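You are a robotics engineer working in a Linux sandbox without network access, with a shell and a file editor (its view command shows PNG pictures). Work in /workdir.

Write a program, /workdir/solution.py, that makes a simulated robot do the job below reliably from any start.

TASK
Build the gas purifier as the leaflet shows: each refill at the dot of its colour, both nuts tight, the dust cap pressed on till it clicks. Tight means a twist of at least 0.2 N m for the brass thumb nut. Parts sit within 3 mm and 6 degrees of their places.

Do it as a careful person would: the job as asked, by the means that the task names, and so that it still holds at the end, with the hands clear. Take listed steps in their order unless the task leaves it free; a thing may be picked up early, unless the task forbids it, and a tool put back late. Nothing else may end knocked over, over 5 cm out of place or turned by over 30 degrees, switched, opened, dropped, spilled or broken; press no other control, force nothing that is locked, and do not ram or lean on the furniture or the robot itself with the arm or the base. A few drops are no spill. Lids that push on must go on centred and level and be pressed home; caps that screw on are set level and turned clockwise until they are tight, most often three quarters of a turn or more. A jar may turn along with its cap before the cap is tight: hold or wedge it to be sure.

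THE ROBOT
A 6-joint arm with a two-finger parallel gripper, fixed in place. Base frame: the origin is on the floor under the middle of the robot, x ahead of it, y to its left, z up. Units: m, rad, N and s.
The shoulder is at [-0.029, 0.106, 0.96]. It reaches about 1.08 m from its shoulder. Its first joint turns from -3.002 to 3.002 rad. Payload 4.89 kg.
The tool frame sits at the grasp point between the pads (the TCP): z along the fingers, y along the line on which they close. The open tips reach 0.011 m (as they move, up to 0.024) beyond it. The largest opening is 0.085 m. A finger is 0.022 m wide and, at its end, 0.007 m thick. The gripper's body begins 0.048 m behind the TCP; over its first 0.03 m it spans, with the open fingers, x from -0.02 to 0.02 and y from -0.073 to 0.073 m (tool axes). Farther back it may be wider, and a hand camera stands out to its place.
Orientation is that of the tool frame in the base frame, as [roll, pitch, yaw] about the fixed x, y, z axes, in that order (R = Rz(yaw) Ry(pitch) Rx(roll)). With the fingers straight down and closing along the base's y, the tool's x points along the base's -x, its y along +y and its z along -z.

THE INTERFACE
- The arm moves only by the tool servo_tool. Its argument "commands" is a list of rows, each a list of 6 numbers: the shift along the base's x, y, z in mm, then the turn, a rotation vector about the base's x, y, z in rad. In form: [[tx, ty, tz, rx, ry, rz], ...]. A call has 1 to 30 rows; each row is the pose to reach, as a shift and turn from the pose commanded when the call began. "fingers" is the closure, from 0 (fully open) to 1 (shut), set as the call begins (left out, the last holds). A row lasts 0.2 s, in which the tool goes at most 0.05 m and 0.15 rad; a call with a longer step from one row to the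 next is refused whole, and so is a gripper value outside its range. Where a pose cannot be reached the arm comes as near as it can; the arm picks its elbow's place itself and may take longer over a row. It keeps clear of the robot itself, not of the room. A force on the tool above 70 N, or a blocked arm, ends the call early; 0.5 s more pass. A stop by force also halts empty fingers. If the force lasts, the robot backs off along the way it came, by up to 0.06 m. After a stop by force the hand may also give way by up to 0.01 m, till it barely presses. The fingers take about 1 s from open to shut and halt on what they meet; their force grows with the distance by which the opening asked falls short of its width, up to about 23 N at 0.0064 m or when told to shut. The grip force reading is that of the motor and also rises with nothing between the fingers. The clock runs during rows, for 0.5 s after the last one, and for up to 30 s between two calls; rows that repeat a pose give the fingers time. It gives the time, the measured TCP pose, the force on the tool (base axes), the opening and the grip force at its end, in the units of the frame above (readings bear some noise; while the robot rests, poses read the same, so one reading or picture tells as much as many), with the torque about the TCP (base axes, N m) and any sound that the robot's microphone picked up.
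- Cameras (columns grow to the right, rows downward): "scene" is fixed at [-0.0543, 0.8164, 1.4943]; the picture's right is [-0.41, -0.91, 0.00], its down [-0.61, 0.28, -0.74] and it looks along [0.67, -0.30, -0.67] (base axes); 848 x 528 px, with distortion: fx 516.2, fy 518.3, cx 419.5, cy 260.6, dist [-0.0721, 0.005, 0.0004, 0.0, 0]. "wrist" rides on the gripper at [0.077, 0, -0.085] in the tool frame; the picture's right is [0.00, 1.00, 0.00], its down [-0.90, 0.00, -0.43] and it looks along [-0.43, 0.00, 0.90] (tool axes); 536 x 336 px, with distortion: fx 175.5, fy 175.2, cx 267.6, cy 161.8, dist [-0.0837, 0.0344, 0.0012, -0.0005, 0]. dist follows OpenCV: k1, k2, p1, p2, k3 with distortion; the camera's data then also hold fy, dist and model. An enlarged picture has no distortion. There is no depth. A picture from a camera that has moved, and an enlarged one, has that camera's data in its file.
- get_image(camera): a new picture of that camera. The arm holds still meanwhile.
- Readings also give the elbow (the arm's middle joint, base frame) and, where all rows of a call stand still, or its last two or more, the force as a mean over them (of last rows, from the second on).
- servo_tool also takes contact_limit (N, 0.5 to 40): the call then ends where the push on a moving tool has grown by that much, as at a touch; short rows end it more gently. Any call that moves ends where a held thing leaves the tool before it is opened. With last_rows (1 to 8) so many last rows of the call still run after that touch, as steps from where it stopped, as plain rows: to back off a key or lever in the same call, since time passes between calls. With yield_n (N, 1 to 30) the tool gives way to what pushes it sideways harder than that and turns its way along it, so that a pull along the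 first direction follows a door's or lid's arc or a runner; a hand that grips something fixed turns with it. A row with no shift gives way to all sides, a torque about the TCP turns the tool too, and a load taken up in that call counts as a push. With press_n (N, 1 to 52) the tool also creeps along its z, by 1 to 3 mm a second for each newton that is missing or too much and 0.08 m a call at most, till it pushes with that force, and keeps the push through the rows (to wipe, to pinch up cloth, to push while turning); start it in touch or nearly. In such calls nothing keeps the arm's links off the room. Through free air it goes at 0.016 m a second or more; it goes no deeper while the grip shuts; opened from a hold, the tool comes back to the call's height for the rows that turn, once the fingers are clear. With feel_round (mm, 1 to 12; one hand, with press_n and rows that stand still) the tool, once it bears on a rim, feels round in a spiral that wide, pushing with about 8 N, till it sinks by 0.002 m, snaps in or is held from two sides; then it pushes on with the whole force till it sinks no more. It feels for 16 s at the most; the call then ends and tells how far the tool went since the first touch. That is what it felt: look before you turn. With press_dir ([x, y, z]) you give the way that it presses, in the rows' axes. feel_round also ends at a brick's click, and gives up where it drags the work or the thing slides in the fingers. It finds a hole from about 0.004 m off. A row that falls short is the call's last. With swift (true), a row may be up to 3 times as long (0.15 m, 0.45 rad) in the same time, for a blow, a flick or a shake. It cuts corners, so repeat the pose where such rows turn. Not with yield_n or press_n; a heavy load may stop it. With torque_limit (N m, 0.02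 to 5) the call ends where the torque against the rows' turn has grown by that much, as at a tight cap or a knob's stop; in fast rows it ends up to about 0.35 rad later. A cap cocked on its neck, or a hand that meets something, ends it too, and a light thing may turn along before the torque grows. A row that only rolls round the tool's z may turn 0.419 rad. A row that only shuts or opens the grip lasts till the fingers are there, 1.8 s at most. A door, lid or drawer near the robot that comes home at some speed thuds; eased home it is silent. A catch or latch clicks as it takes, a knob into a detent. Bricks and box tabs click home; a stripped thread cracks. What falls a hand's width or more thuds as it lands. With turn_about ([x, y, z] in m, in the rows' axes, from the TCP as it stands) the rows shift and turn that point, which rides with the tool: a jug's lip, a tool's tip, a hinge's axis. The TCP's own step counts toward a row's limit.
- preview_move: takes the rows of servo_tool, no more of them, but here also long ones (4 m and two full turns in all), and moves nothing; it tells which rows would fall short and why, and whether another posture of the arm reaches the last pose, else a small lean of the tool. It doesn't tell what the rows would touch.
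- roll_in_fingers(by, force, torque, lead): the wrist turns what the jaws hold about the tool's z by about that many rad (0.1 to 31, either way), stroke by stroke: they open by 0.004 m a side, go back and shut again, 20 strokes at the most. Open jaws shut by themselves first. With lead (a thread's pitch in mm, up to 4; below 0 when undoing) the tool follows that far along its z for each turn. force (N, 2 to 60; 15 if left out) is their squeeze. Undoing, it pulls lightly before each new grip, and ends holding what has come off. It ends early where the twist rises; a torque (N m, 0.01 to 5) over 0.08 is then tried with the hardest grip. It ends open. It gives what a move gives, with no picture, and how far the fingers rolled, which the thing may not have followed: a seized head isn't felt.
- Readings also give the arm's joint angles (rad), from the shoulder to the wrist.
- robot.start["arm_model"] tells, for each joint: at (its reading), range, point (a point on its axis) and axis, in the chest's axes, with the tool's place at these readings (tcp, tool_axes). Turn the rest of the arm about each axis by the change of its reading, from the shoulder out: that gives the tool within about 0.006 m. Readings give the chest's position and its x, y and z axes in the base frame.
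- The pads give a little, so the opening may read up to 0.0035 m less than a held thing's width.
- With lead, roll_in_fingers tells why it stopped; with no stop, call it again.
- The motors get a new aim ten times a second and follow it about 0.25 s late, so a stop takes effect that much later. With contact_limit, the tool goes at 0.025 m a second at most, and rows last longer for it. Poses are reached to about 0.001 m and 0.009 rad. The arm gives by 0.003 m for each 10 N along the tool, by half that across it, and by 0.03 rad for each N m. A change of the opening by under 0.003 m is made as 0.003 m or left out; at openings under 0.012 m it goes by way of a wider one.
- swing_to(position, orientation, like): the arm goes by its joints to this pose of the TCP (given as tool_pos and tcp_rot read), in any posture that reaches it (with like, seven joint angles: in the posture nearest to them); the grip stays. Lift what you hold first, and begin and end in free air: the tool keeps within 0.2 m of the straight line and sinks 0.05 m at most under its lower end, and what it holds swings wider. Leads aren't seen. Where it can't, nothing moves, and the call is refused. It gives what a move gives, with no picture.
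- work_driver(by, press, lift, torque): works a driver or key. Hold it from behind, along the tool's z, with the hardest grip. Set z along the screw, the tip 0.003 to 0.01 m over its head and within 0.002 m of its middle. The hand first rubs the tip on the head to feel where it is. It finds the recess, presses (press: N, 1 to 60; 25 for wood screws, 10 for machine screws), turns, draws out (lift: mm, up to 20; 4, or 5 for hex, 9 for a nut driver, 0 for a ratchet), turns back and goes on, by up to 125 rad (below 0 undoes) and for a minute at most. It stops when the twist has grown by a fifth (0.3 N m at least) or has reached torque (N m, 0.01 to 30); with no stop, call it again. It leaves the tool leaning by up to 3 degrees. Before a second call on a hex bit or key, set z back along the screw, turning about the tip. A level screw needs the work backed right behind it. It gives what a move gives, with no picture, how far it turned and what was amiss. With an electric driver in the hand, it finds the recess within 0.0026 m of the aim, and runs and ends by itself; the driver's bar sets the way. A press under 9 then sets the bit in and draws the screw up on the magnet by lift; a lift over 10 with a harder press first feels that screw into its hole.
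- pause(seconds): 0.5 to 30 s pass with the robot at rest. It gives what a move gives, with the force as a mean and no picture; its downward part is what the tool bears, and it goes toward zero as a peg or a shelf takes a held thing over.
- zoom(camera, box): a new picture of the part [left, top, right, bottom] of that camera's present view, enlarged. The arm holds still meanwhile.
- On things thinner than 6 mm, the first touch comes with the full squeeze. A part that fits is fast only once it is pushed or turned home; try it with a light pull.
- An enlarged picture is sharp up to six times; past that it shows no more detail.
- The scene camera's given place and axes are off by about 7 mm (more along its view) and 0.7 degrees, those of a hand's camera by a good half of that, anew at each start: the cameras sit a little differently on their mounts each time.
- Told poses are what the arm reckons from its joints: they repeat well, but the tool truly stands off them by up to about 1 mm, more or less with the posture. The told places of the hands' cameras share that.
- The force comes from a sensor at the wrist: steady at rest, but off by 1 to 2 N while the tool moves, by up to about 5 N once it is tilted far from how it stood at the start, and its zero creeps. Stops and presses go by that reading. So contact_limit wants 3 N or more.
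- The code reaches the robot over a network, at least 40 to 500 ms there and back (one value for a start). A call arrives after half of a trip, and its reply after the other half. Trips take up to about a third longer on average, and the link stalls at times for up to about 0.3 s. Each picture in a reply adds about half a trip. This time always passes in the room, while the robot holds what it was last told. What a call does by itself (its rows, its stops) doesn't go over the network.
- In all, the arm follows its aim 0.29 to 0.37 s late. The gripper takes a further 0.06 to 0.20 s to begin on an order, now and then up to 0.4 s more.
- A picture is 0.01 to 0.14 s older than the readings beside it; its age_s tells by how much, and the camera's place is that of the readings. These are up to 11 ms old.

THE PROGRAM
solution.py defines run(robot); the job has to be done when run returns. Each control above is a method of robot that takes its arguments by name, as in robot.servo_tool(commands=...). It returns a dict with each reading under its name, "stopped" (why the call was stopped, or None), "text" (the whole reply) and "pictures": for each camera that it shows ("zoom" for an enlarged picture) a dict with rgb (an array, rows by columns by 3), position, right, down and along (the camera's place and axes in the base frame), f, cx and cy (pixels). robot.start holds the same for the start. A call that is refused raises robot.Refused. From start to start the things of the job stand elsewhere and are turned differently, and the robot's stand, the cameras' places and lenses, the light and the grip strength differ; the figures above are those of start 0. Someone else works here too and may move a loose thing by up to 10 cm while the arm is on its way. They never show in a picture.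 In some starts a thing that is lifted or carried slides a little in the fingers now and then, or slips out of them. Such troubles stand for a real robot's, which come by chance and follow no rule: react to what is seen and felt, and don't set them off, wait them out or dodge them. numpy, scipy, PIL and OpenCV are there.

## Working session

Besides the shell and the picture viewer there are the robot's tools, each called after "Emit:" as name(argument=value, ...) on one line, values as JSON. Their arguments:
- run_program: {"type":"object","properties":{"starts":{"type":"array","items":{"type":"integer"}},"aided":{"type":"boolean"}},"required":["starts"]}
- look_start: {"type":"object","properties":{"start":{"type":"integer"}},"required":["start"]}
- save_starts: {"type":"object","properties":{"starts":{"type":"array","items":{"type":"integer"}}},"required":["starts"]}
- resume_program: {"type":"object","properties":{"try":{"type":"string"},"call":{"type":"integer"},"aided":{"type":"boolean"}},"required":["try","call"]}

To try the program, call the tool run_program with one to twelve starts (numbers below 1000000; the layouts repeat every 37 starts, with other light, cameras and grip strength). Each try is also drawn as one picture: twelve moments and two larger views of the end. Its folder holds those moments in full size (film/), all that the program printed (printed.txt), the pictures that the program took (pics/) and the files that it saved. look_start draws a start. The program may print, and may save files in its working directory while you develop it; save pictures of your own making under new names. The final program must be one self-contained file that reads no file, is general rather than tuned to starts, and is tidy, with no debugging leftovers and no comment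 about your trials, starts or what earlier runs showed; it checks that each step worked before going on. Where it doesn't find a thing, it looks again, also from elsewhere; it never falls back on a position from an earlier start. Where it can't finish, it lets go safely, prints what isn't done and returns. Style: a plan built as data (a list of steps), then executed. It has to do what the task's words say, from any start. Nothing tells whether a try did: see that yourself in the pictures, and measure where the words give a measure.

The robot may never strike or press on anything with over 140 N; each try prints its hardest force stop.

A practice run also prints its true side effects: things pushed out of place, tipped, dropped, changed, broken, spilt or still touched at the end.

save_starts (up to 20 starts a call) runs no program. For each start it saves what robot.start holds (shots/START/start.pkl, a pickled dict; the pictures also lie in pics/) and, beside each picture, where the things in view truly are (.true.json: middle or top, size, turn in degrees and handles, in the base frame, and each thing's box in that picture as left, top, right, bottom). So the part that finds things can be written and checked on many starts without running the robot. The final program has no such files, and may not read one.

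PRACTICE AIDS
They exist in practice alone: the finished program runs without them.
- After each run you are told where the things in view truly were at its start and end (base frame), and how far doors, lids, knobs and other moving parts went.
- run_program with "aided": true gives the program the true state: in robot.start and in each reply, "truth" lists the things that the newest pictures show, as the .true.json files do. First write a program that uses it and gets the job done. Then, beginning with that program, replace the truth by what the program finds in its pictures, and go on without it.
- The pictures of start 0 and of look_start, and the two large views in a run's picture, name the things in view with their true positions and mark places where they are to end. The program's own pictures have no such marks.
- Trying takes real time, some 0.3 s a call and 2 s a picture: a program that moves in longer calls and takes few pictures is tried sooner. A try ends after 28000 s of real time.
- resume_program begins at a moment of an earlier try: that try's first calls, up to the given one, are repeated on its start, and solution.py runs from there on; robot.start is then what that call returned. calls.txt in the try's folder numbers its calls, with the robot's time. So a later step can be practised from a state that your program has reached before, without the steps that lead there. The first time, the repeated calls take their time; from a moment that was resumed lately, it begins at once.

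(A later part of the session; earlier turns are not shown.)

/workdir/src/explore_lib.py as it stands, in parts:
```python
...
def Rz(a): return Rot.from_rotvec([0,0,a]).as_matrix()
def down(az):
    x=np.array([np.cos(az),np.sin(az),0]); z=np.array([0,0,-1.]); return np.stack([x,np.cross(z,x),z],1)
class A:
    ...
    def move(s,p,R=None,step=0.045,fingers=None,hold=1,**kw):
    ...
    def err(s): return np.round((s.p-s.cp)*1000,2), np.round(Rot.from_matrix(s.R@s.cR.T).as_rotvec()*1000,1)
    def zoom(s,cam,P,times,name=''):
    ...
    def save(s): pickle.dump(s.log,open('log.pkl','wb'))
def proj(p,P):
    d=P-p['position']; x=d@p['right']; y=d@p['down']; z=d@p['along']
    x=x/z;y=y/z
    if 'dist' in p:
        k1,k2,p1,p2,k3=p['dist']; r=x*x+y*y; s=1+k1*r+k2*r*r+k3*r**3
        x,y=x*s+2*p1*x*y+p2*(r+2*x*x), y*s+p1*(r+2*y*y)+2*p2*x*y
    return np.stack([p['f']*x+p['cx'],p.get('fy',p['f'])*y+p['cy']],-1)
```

Emit:
run_program(starts=[9], aided=true)

```text
start 9: the program ran to its end; ended at 49 s after 38 calls; force stops 0; side effects: none; picture: runs/005_start9/film.png
truly, at the start (base frame, m): purifier base middle [0.602, 0.531, 0.838], turned -35.0 degrees; red seal ring middle [0.29, 0.735, 0.768], turned -45.0 degrees; bronze frit middle [0.339, 0.785, 0.768], turned -45.0 degrees; blue moisture refill middle [0.533, 0.844, 0.771], turned -75.0 degrees; clear sleeve middle [0.816, 0.489, 0.809], turned 45.0 degrees; sleeve head middle [0.771, 0.396, 0.772], turned -45.0 degrees; red seal ring middle [0.343, 0.682, 0.768], turned -45.0 degrees; bronze frit middle [0.392, 0.732, 0.768], turned -45.0 degrees; green oxygen refill middle [0.424, 0.885, 0.794], turned 138.0 degrees; clear sleeve middle [0.816, 0.598, 0.801], turned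 167.0 degrees; sleeve head middle [0.824, 0.343, 0.772], turned -45.0 degrees; red seal ring middle [0.396, 0.629, 0.768], turned -45.0 degrees; bronze frit middle [0.445, 0.679, 0.768], turned -45.0 degrees; black hydrocarbon refill middle [0.456, 0.795, 0.794], turned -45.0 degrees; clear sleeve middle [0.688, 0.625, 0.801], turned 161.0 degrees; sleeve head middle [0.897, 0.324, 0.772], turned 92.0 degrees
truly, at the end (base frame, m): purifier base middle [0.602, 0.531, 0.838], turned -35.0 degrees; red seal ring middle [0.29, 0.735, 0.768], turned -45.0 degrees; bronze frit middle [0.339, 0.785, 0.768], turned -45.0 degrees; blue moisture refill middle [0.533, 0.844, 0.771], turned -75.0 degrees; clear sleeve middle [0.816, 0.489, 0.809], turned 45.0 degrees; sleeve head middle [0.771, 0.396, 0.772], turned -45.0 degrees; red seal ring middle [0.343, 0.682, 0.768], turned -45.0 degrees; bronze frit middle [0.392, 0.732, 0.768], turned -45.0 degrees; green oxygen refill middle [0.424, 0.885, 0.794], turned 138.0 degrees; clear sleeve middle [0.816, 0.598, 0.801], turned 167.0 degrees; sleeve head middle [0.824, 0.343, 0.772], turned -45.0 degrees; red seal ring middle [0.396, 0.629, 0.768], turned -45.0 degrees; bronze frit middle [0.445, 0.679, 0.768], turned -45.0 degrees; black hydrocarbon refill middle [0.456, 0.795, 0.794], turned -45.0 degrees; clear sleeve middle [0.688, 0.625, 0.801], turned 161.0 degrees; sleeve head middle [0.897, 0.324, 0.772], turned 92.0 degrees
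dict_keys(['stopped', 'text', 't', 'tool_pos', 'tcp_rot', 'contact_force', 'torque', 'opening', 'grasp_force', 'joint angles', 'elbow', "joints allow a turn about the tool's z of", 'chest position', 'chest axes', 'truth', 'pictures']) dict_keys([]) t: 2.2
tool_pos: [0.2996, 0.4002, 1.0501]
tcp_rot: [-3.136, 0.004, -2.356]
contact_force: [-0.1, 0.3, 0.3]
torque: [-0.04, -0.03, 0.01]
opening: 0.0852
grasp_force: 0.0
joint angles: [0.742, -0.082, 0.0, 1.888, 1.81, 1.576, -0.044]
elbow: [0.0299, -0.018, 1.384]
joints allow a turn about the tool's z of: [2.967, -2.967]
chest position: [0.0002, 0.0, 0.9601]
chest axes: [[1.0, 0.0001, 0.0], [-0.0001, 1.0, 0.0], [0.0, 0.0, 1.0]] 2.3809423446655273 (array([-0.4,  0.2,  0.1]), array([-1.1, -6.8,  0.2]))
mv 3.18 (array([-0.1,  0.2,  0.2]), array([-3.4,  1.2, -0.5]))
z 1.7164595127105713
mv 3.1 (array([-0.1,  0.2,  0.4]), array([-0.6, -2.5,  0.3]))
z 1.8348407745361328
mv 2.77 (array([0. , 0.2, 0.5]), array([ 1.3, -2.2, -0.1]))
z 1.3452560901641846
mv 2.68 (array([0. , 0.3, 0.5]), array([ 2.5, -0.6, -3.5]))
z 1.2414610385894775
red seal ring 1.59 (array([ 0.3, -0.4,  0.4]), array([ 1.7, -1.1,  4.6])) None [0.3, 0.6, 0.7]
z 0.7234020233154297
bronze frit 1.58 (array([-0.8, -0.5,  0.2]), array([ 1.2, -2.3, -0.5])) None [0.4, 0.1, 1.0]
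z 0.6474323272705078
black hydrocarbon refill 1.74 (array([-0.3, -0.2,  0.4]), array([ 0.9, -2.4, -1.4])) None [0.4, 0.5, 1.1]
z 0.6856479644775391
sleeve head 1.93 (array([-0.1,  0.2,  0.2]), array([-1.4, -0.7,  0.1])) None [-0.4, -0.1, 0.9]
z 0.7352321147918701
clear sleeve 1.34 (array([-0.39, -0.14,  0.1 ]), array([-1.4, -0.8,  2.7])) None [-0.3, 0.5, 0.0]
z 1.2340755462646484
mv 2.37 (array([-0.3,  0.2,  0.4]), array([-0.8, -4. , -1.5]))
mv 2.22 (array([-0.2,  0. ,  0.2]), array([ 0.3, -2.1,  2.3]))
mv 2.32 (array([-0.3,  0.1,  0.2]), array([ 2.1, -0.1, -2.1]))
mv 2.64 (array([-0.2,  0.2,  0.4]), array([3.4, 2.1, 3.5]))
```

```bash
cd /workdir; ls runs/005_start9; cat > mont.py <<'E'
import cv2, numpy as np, glob, sys
def mont(ims,cols,out,size=None):
    if size is None: size=ims[0].shape[1::-1]
    ims=[cv2.resize(i,size,interpolation=cv2.INTER_AREA if i.shape[1]>size[0] else cv2.INTER_CUBIC) for i in ims]
    while len(ims)%cols: ims.append(ims[0]*0)
    cv2.imwrite(out,np.vstack([np.hstack(ims[k:k+cols]) for k in range(0,len(ims),cols)]))
if __name__=='__main__':
    # mont.py run cols width idx...
    d=glob.glob(f'runs/{sys.argv[1]}*')[0]; cols=int(sys.argv[2]); w=int(sys.argv[3]); ims=[]
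    for a in sys.argv[4:]:
        lo,hi=(map(int,a.split('-')) if '-' in a else (int(a),int(a)))
        for k in range(lo,hi+1):
            for f in sorted(glob.glob(f'{d}/pics/{k:03d}_*.png')):
                im=cv2.imread(f); im=cv2.resize(im,(w,int(w*.625))); cv2.putText(im,str(k),(3,18),0,.6,(0,0,255),2); ims.append(im)
    mont(ims,cols,'v/a.png')
E
ls runs/005_start9/pics | tr '\n' ' '; python3 -c "
import pickle;from mont import *
L=pickle.load(open('runs/005_start9/log.pkl','rb'))
mont([l['rgb'][...,::-1] for l in L[:4]],2,'v/a.png')
mont([l['rgb'][...,::-1] for l in L[4:]],3,'v/b.png')
"
```

```text
calls.txt
film
film.png
log.pkl
pics
printed.txt
solution.py
000_scene.json 000_scene.png 000_wrist.json 000_wrist.png 003_zoom.json 003_zoom.png 006_zoom.json 006_zoom.png 008_zoom.json 008_zoom.png 010_zoom.json 010_zoom.png 015_zoom.json 015_zoom.png 020_zoom.json 020_zoom.png 025_zoom.json 025_zoom.png 030_zoom.json 030_zoom.png 035_zoom.json 035_zoom.png 038_zoom.json 038_zoom.png 041_zoom.json 041_zoom.png 043_zoom.json 043_zoom.png 045_zoom.json 045_zoom.png 
```

View /workdir/v/a.png

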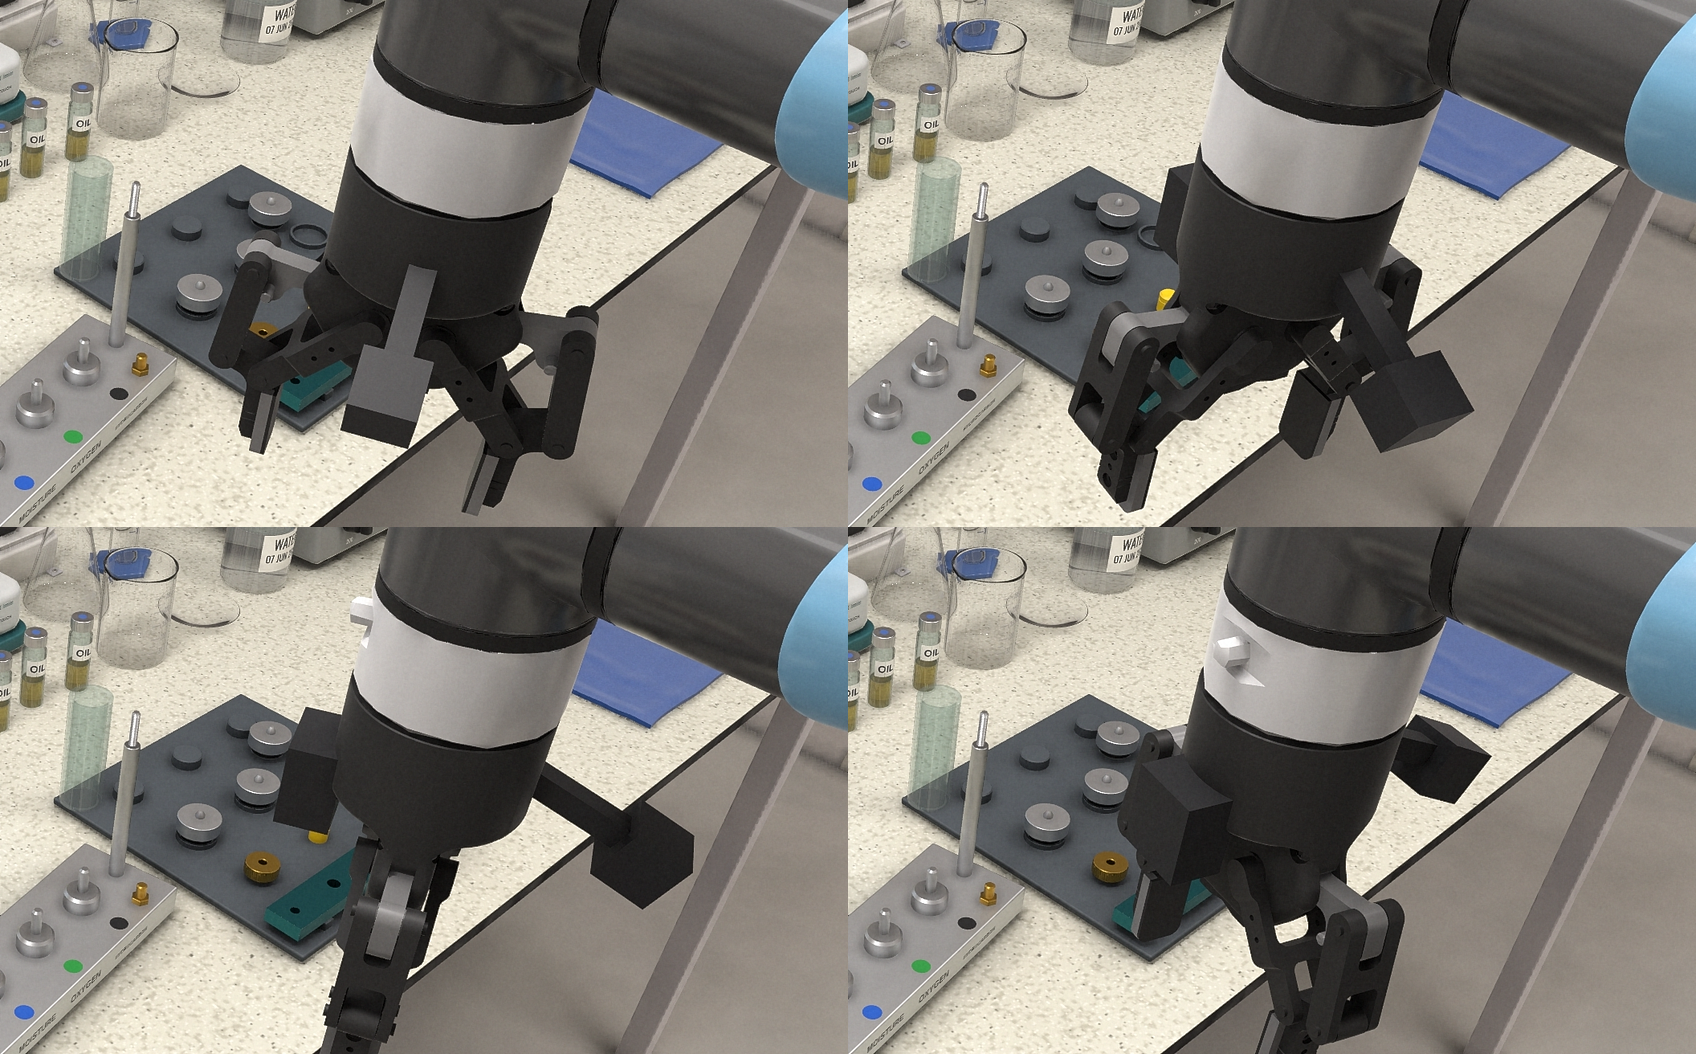

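View /workdir/v/b.png

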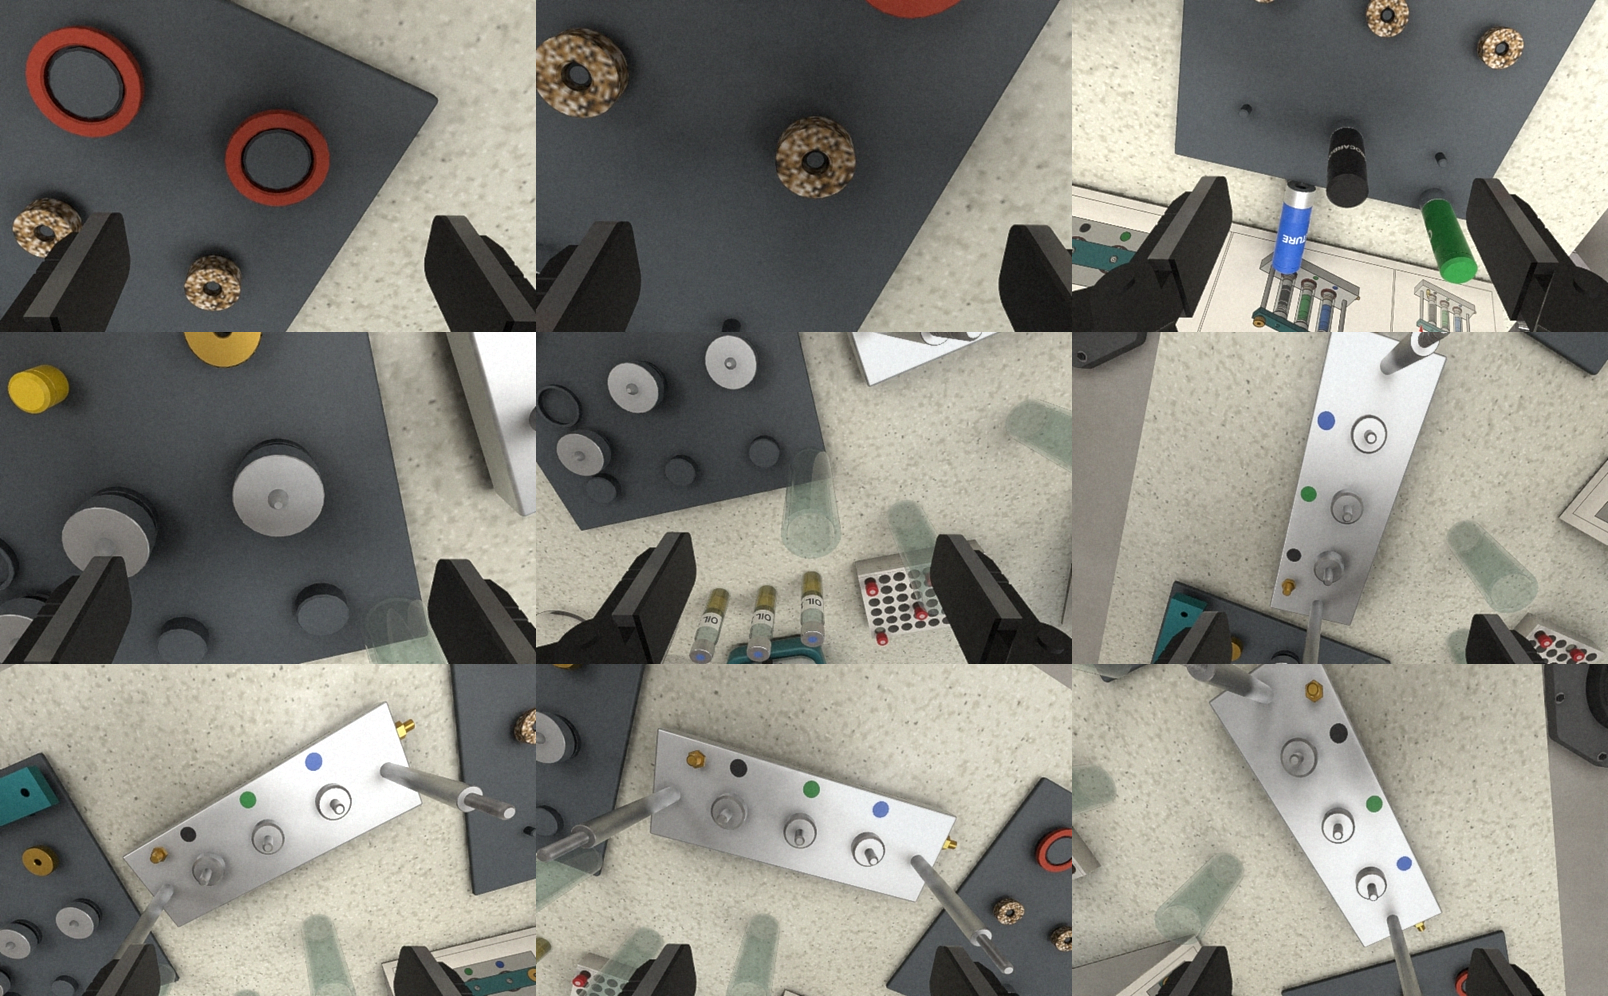

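```bash
cd /workdir; cat src/explore_lib.py > solution.py; cat >> solution.py <<'E'
def run(robot):
    a=A(robot)
    T={}
    for t in robot.start['truth']: T.setdefault(t['name'],[]).append(np.array(t['centre']))
    c=robot.start['pictures']['scene']
    def ray(u,v,z):
        d=c['along']+c['right']*(u-c['cx'])/c['f']+c['down']*(v-c['cy'])/c['fy']; return c['position']+d*(z-c['position'][2])/d[2]
    for name,u,v in (('head',555,235),('nut',590,250),('port',505,268),('boss',462,305),('post',515,200),('ring',365,405),('refill',290,325)):
        a.zoom('scene',ray(u,v,0.78),6,name)
    P=np.array([0.45,0.35,1.02])
    d=P+[0.03,0,0.05]-c['position']; d/=np.linalg.norm(d)
    z=np.array([0,0,-1.]); z=z-d*(z@d); z/=np.linalg.norm(z); x=np.cross(z,d)
    if x[1]>0: x=-x
    R=np.stack([x,np.cross(z,x),z],1)
    r=a.move(P,R,fingers=0.55); print(a.err(),r['stopped'],r['opening'],r['joint angles'])
    a.zoom('scene',a.p-0.07*z,2.2,'side')
    x=-d; R=np.stack([x,np.cross(z,x),z],1)
    for f in (0.55,1.0,0.75,0.3,0):
        r=a.move(P,R,fingers=f,hold=3); print(f,a.err(),r['stopped'],r['opening'],r['grasp_force'],r['t'])
        a.zoom('scene',a.p-0.05*z,3,'front')
    B=T['purifier base'][0].copy(); B[2]=0.78
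    u=np.array([np.cos(np.radians(-35)),np.sin(np.radians(-35)),0]); v=np.array([-u[1],u[0],0])
    a.move([B[0],B[1],1.0],down(np.radians(235)))
    for s,az,h in ((0,235,.88),(-0.05,250,.88),(0.05,220,.88),(0,55+30,.88)):
        if az<100: a.move([B[0],B[1],1.0]); a.move([B[0],B[1],1.0],down(np.radians(az)))
        r=a.move(np.r_[(B+s*u)[:2],h],down(np.radians(az)),contact_limit=8) if 0 else a.move(np.r_[(B+s*u)[:2],h+0.0],down(np.radians(az)))
        print(r['stopped'],r['contact_force'])
        a.zoom('wrist',B+s*u-0.01*v,1.8,'base')
        a.zoom('wrist',B+s*1.4*u-0.01*v,4,'base')
        if s>0: a.zoom('wrist',B+0.09*u-0.025*v,6,'port')
    a.move([B[0],B[1],1.0])
    a.move([B[0],B[1],1.0],down(np.radians(200)))
    for name,uu,vv in (('nut',569,258),('cap',594,241),('bar',615,250)):
        P=ray(uu,vv,0.77)
        a.move([P[0],P[1],1.0 if name=='nut' else 0.86],down(np.radians(200))); a.move([P[0],P[1],0.86])
        a.zoom('wrist',P,2 if name=='bar' else 5,name)
    a.save()
E
```

```text
(no output)
```

Emit:
run_program(starts=[9], aided=true)

```text
start 9: the program ran to its end; ended at 46 s after 46 calls; force stops 0; side effects: none; picture: runs/006_start9/film.png
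truly, at the start (base frame, m): purifier base middle [0.602, 0.531, 0.838], turned -35.0 degrees; red seal ring middle [0.29, 0.735, 0.768], turned -45.0 degrees; bronze frit middle [0.339, 0.785, 0.768], turned -45.0 degrees; blue moisture refill middle [0.533, 0.844, 0.771], turned -75.0 degrees; clear sleeve middle [0.816, 0.489, 0.809], turned 45.0 degrees; sleeve head middle [0.771, 0.396, 0.772], turned -45.0 degrees; red seal ring middle [0.343, 0.682, 0.768], turned -45.0 degrees; bronze frit middle [0.392, 0.732, 0.768], turned -45.0 degrees; green oxygen refill middle [0.424, 0.885, 0.794], turned 138.0 degrees; clear sleeve middle [0.816, 0.598, 0.801], turned 167.0 degrees; sleeve head middle [0.824, 0.343, 0.772], turned -45.0 degrees; red seal ring middle [0.396, 0.629, 0.768], turned -45.0 degrees; bronze frit middle [0.445, 0.679, 0.768], turned -45.0 degrees; black hydrocarbon refill middle [0.456, 0.795, 0.794], turned -45.0 degrees; clear sleeve middle [0.688, 0.625, 0.801], turned 161.0 degrees; sleeve head middle [0.897, 0.324, 0.772], turned 92.0 degrees
truly, at the end (base frame, m): purifier base middle [0.601, 0.531, 0.838], turned -36.0 degrees; red seal ring middle [0.29, 0.735, 0.768], turned -45.0 degrees; bronze frit middle [0.339, 0.785, 0.768], turned -45.0 degrees; blue moisture refill middle [0.533, 0.844, 0.771], turned -75.0 degrees; clear sleeve middle [0.816, 0.489, 0.809], turned 45.0 degrees; sleeve head middle [0.771, 0.396, 0.772], turned -45.0 degrees; red seal ring middle [0.343, 0.682, 0.768], turned -45.0 degrees; bronze frit middle [0.392, 0.732, 0.768], turned -45.0 degrees; green oxygen refill middle [0.424, 0.885, 0.794], turned 138.0 degrees; clear sleeve middle [0.816, 0.598, 0.801], turned 167.0 degrees; sleeve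 head middle [0.824, 0.343, 0.772], turned -45.0 degrees; red seal ring middle [0.396, 0.629, 0.768], turned -45.0 degrees; bronze frit middle [0.445, 0.679, 0.768], turned -45.0 degrees; black hydrocarbon refill middle [0.456, 0.795, 0.794], turned -45.0 degrees; clear sleeve middle [0.688, 0.625, 0.801], turned 161.0 degrees; sleeve head middle [0.897, 0.324, 0.772], turned 92.0 degrees
(array([-0.6,  0.2, -0.2]), array([-3.4, -3.6, -0.2])) None 0.0384 [0.321, 0.26, 0.0, 1.569, 1.386, 1.253, -0.986]
0.55 (array([-0.4,  0.2,  0. ]), array([ 0.9, -1.4,  2.6])) None 0.0384 0.2 7.8
1.0 (array([-0.4,  0.2,  0. ]), array([ 0.9, -1.4,  2.6])) None 0.0 31.3 10.0
0.75 (array([-0.4,  0.1,  0. ]), array([ 0.9, -1.4,  2.6])) None 0.0208 0.2 12.0
0.3 (array([-0.4,  0.2,  0. ]), array([ 0.9, -1.4,  2.6])) None 0.06 0.1 14.3
0 (array([-0.4,  0.1,  0. ]), array([ 0.9, -1.4,  2.6])) None 0.0848 0.1 16.3
None [0.5, 0.5, 0.8]
None [0.7, -3.9, 0.7]
None [0.3, 0.9, 0.3]
None [0.4, 0.3, 0.7]
```

```bash
cd /workdir; python3 -c "
import pickle,glob;from mont import *
L=pickle.load(open(sorted(glob.glob('runs/*/log.pkl'))[-1],'rb'))
mont([l['rgb'][...,::-1] for l in L[:6]],2,'v/a.png')
mont([l['rgb'][...,::-1] for l in L[13:]],3,'v/b.png')
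print([(i,l['name']) for i,l in enumerate(L)])
"
```

```text
[(0, 'head'), (1, 'nut'), (2, 'port'), (3, 'boss'), (4, 'post'), (5, 'ring'), (6, 'refill'), (7, 'side'), (8, 'front'), (9, 'front'), (10, 'front'), (11, 'front'), (12, 'front'), (13, 'base'), (14, 'base'), (15, 'base'), (16, 'base'), (17, 'base'), (18, 'base'), (19, 'port'), (20, 'base'), (21, 'base'), (22, 'nut'), (23, 'cap'), (24, 'bar')]
```

View /workdir/v/a.png

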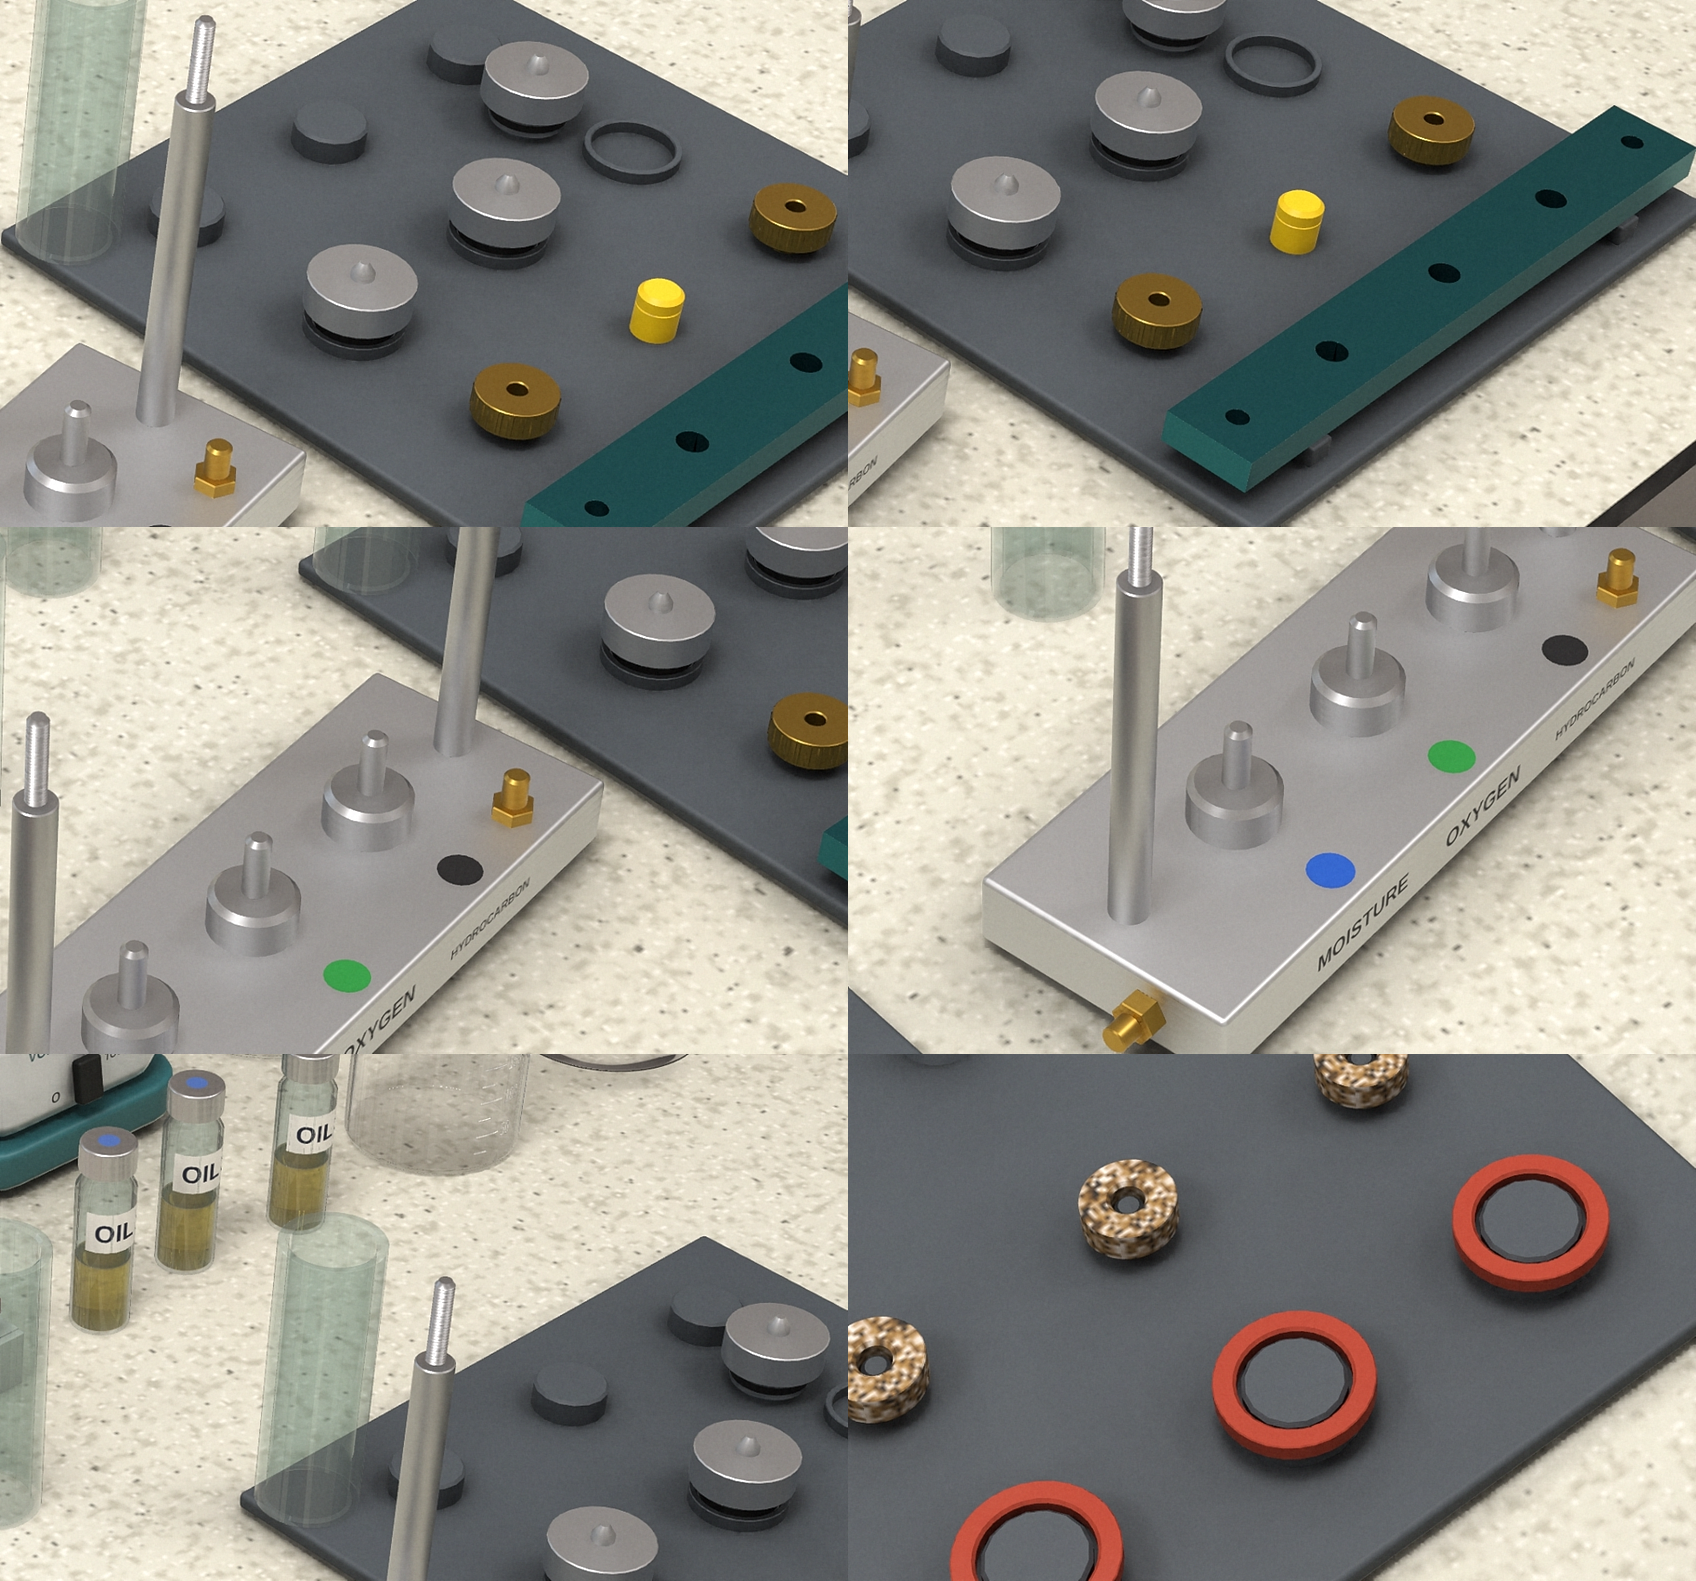

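View /workdir/v/b.png

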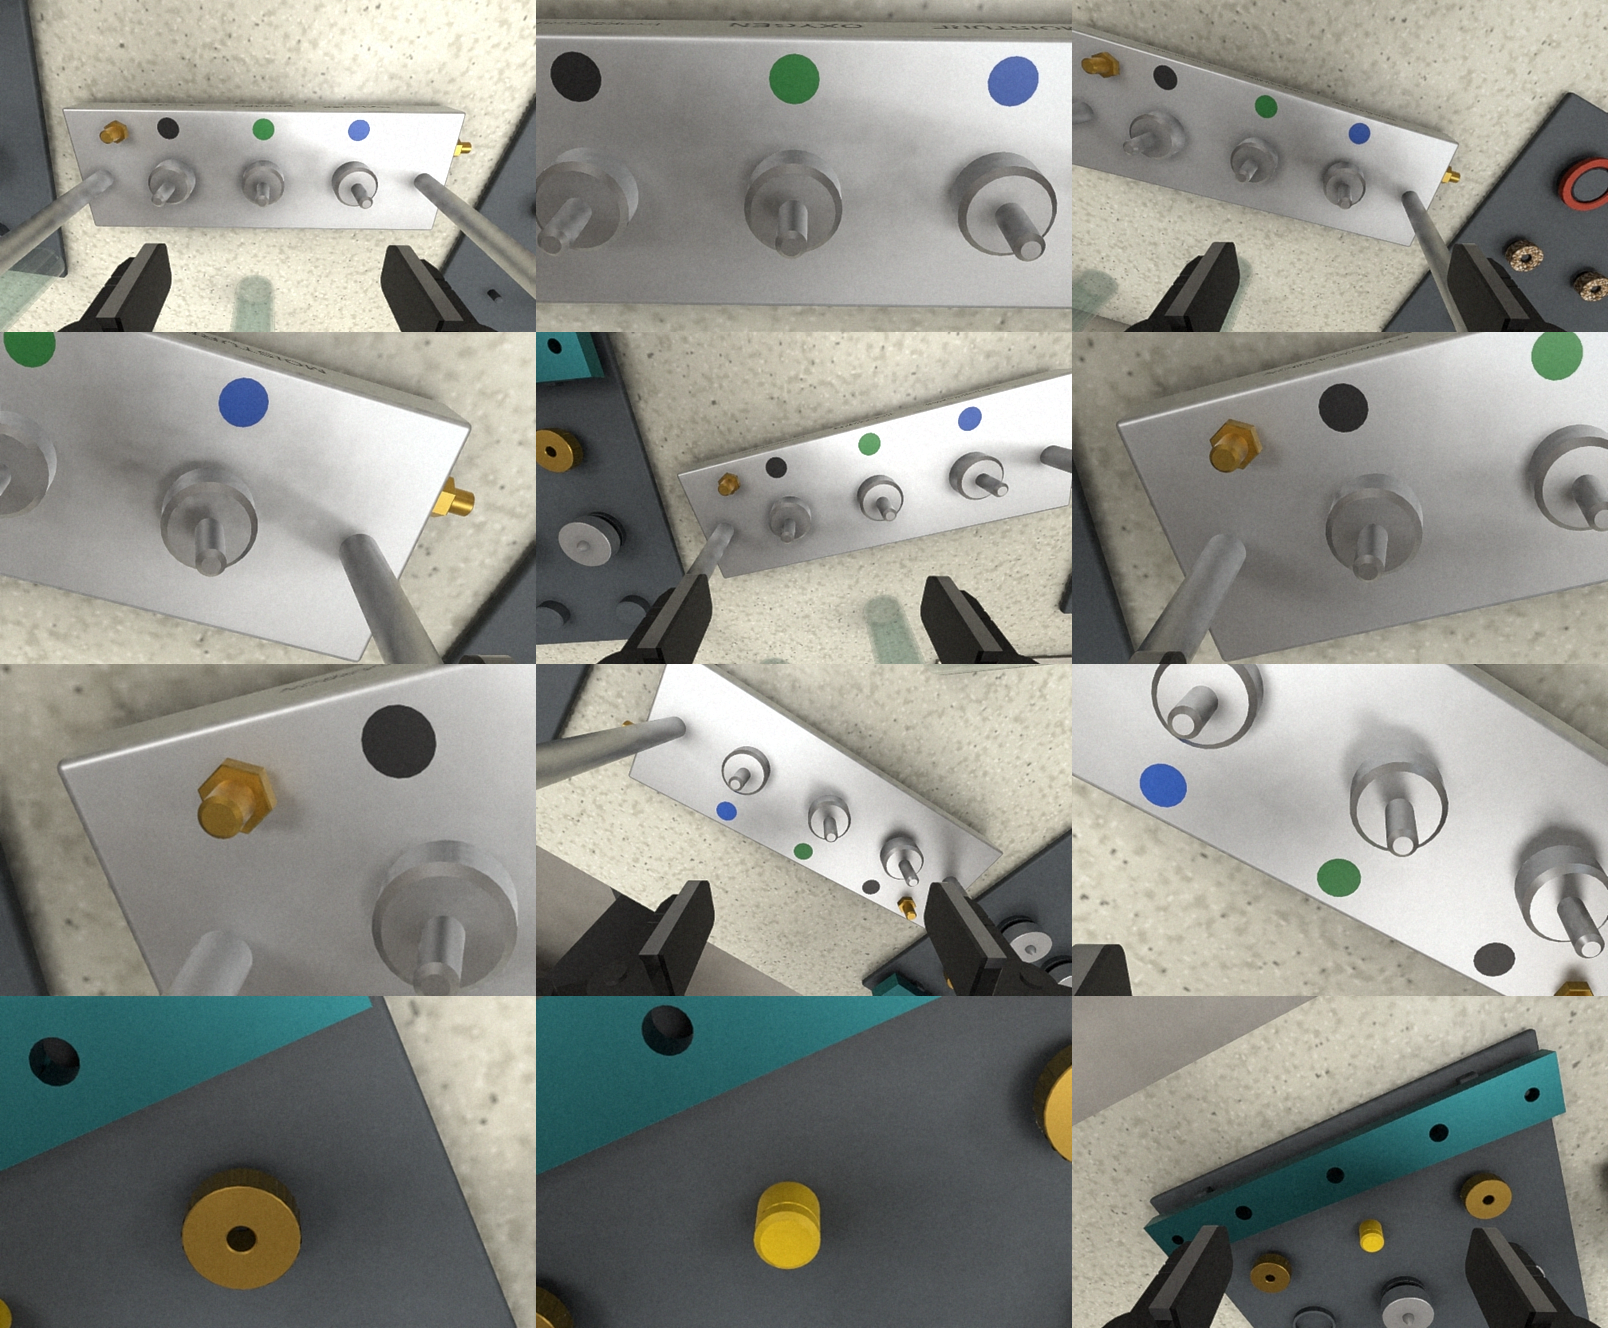

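```bash
cd /workdir; cat > g.py <<'E'
import pickle,glob,sys;from mont import *
sys.path.insert(0,'src'); from explore_lib import *
L=pickle.load(open('runs/006_start9/log.pkl','rb'))
out=[]
for i in (7,8,9,12):
    l=L[i]; ax=0 if i==7 else 1
    A_,Z=np.meshgrid(np.arange(-0.12,0.12,0.0003),np.arange(-0.17,0.04,0.0003))
    P=l['p']+A_[...,None]*l['R'][:,ax]+Z[...,None]*l['R'][:,2]
    m=proj(l,P).astype(np.float32)
    im=cv2.remap(l['rgb'][...,::-1],m[...,0],m[...,1],cv2.INTER_CUBIC)
    im=(255*(im/255.)**0.55).astype(np.uint8).copy()
    for a in range(-120,121,10):
        x=int((a+120)/0.3); cv2.line(im,(x,0),(x,700),(0,0,255) if a%50==0 else (120,200,120),1); cv2.putText(im,str(a),(x-12,12),0,.35,(255,0,0))
    for a in range(-170,41,10):
        y=int((a+170)/0.3); cv2.line(im,(0,y),(800,y),(0,0,255) if a%50==0 else (120,200,120),1); cv2.putText(im,str(a),(0,y),0,.35,(255,0,0))
    out.append(im)
mont(out,2,'v/a.png')
E
python3 g.py
```

```text
(no output)
```

View /workdir/v/a.png

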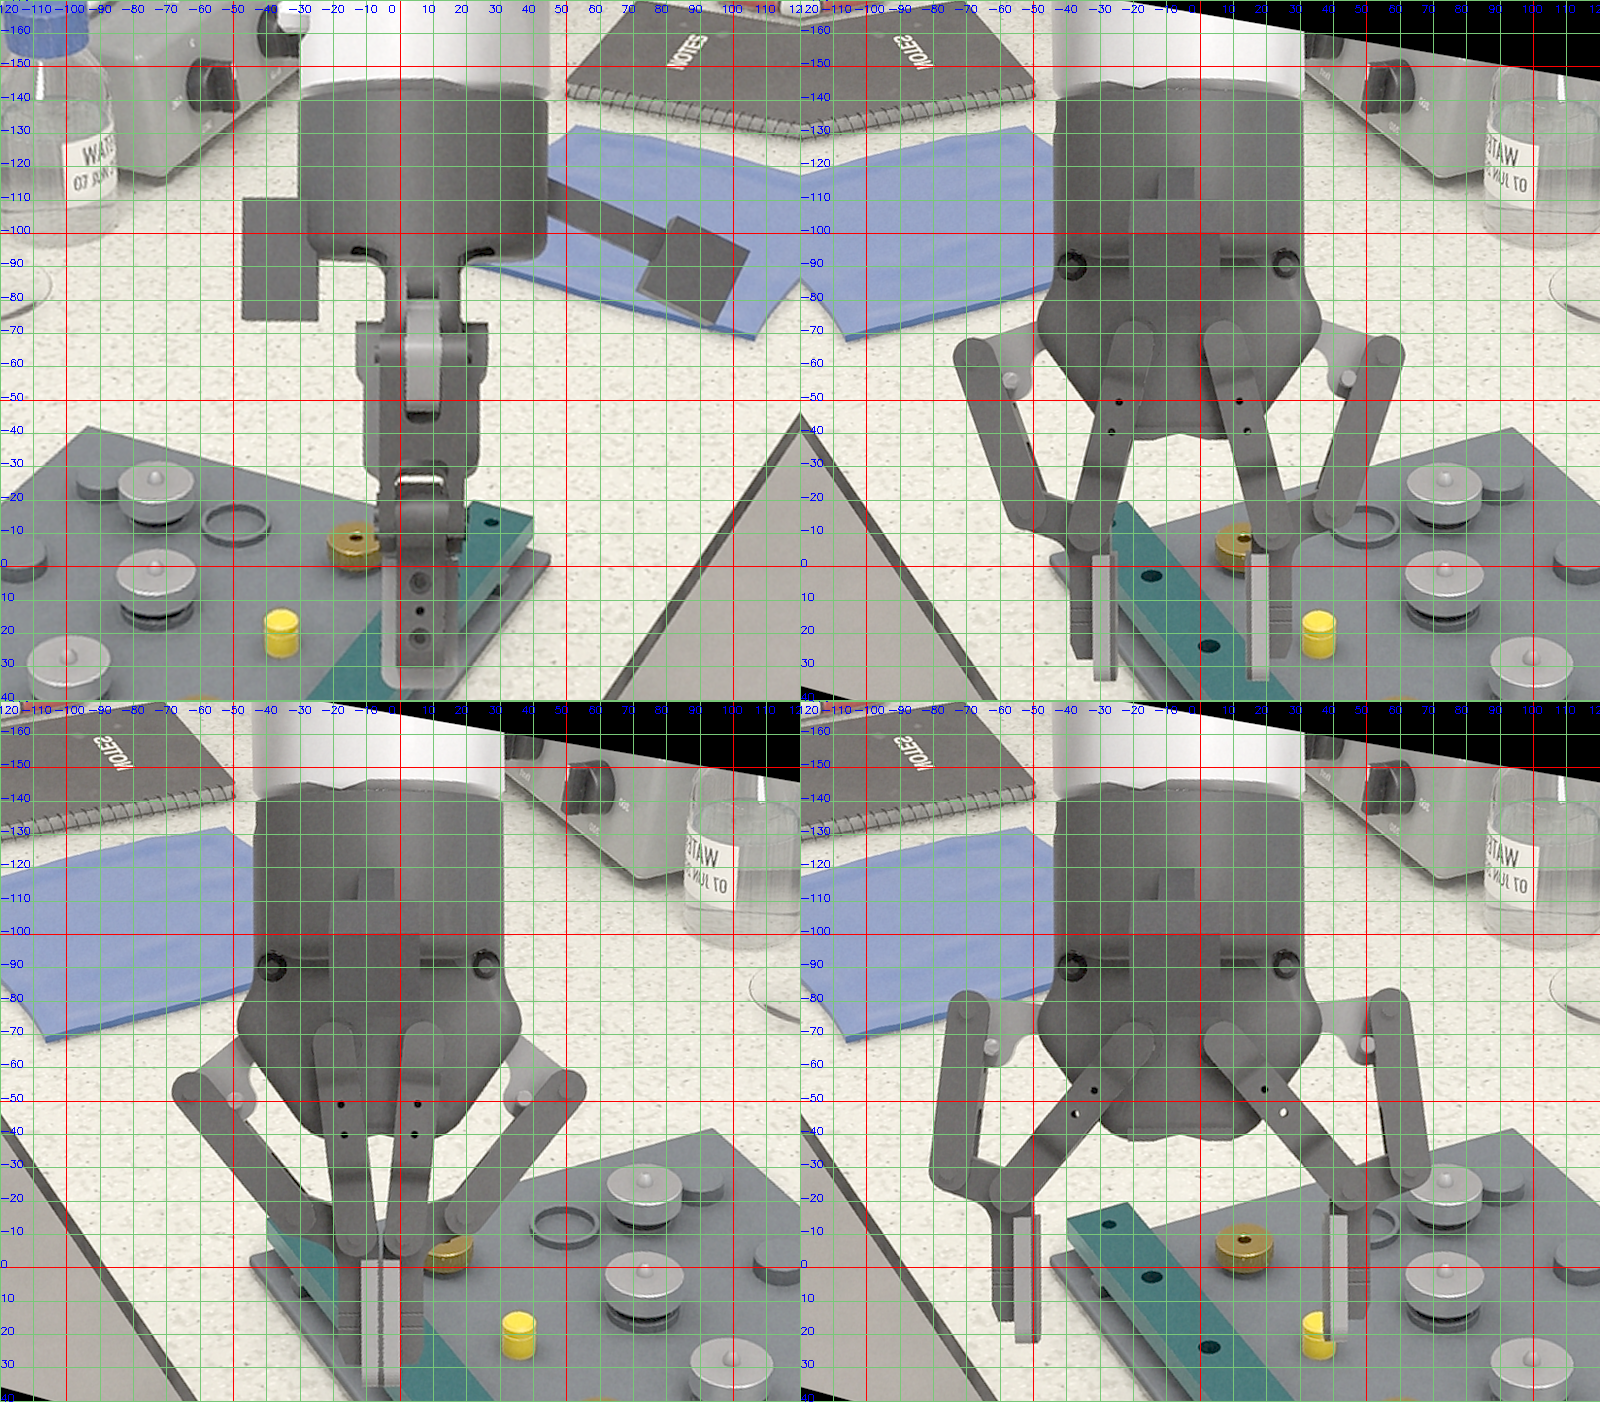

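```bash
cd /workdir
cat > m1.py <<'E'
import pickle,glob,sys;from mont import *
sys.path.insert(0,'src'); from explore_lib import *
from scipy.optimize import least_squares
L5=pickle.load(open('runs/005_start9/log.pkl','rb')); L6=pickle.load(open('runs/006_start9/log.pkl','rb'))
V=L5[9:]+L6[13:15]+L6[15:22]
grp=[0]*6+[1]*7
def fix(v,d):
    R=np.stack([v['right'],v['down'],v['along']],1); R2=R@Rot.from_rotvec(d[3:]).as_matrix()
    return dict(v,position=v['position']+R@d[:3],right=R2[:,0],down=R2[:,1],along=R2[:,2])
u=np.array([np.cos(np.radians(-35)),np.sin(np.radians(-35)),0]); w=np.array([-u[1],u[0],0]); B=np.array([.602,.531,.775])
obs=[]
for i,v in enumerate(V):
    im=cv2.GaussianBlur(v['rgb'].astype(np.float32),(0,0),.8); r,g,b=im[...,0],im[...,1],im[...,2]
    for k,m in enumerate([(b-r>45),(g-r>35)&(g-b>25),(im.max(2)<85)]):
        n,lab,st,c=cv2.connectedComponentsWithStats(m.astype(np.uint8))
        p=proj(v,B+u*(k-1)*.06+u*.005-w*.03)
        ok=[j for j in range(1,n) if 100<st[j,4]<6000 and st[j,4]>.7*st[j,2]*st[j,3] and st[j,0]>0 and st[j,1]>0 and st[j,0]+st[j,2]<536 and st[j,1]+st[j,3]<v['rgb'].shape[0] and np.linalg.norm(c[j]-p)<v['f']*.1]
        if ok: obs.append((i,k,c[ok[0]],st[ok[0],4]))
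def frame(x,g):
    o=x[6+3*g:9+3*g]; a=o[2]; return np.array([o[0],o[1],x[12]]),Rz(a)
def res(x):
    out=[]
    for i,k,c,_ in obs:
        o,R=frame(x,grp[i]); out+=list((proj(fix(V[i],x[:6]),o+R@[(k-1)*x[13],0,0])-c)/V[i]['f']*200)
    return np.r_[out,x[:3]/.05, (x[12]-.775)*20]
x0=np.r_[np.zeros(6),.59,.5,-.61,.59,.5,-.61,.775,.06]
s=least_squares(res,x0); x=s.x; print(np.round(x,4)); print(len(obs),np.round(s.fun[:-4].reshape(-1,2),2).tolist())
pickle.dump(x,open('v/x.pkl','wb'))
E
python3 m1.py
```

```text
[-2.800e-03 -1.000e-04  3.700e-03 -8.000e-03 -2.200e-03 -8.400e-03
  5.888e-01  5.018e-01 -6.178e-01  5.881e-01  5.020e-01 -6.211e-01
  7.755e-01  5.990e-02]
33 [[-0.08, -0.04], [-0.03, -0.08], [0.02, -0.08], [-0.02, -0.03], [-0.01, 0.02], [-0.06, 0.0], [0.06, 0.1], [0.1, 0.09], [0.1, 0.04], [0.08, 0.07], [0.02, 0.02], [0.08, 0.11], [0.0, 0.07], [0.02, 0.09], [-0.07, 0.08], [-0.12, -0.05], [-0.13, -0.06], [-0.16, -0.05], [0.13, 0.02], [0.11, 0.02], [-0.12, -0.1], [-0.05, 0.04], [-0.01, 0.01], [0.05, -0.04], [0.1, -0.04], [-0.03, 0.0], [-0.05, -0.02], [0.1, 0.12], [0.25, 0.12], [0.01, -0.12], [-0.07, -0.0], [-0.0, -0.1], [-0.11, -0.18]]
```

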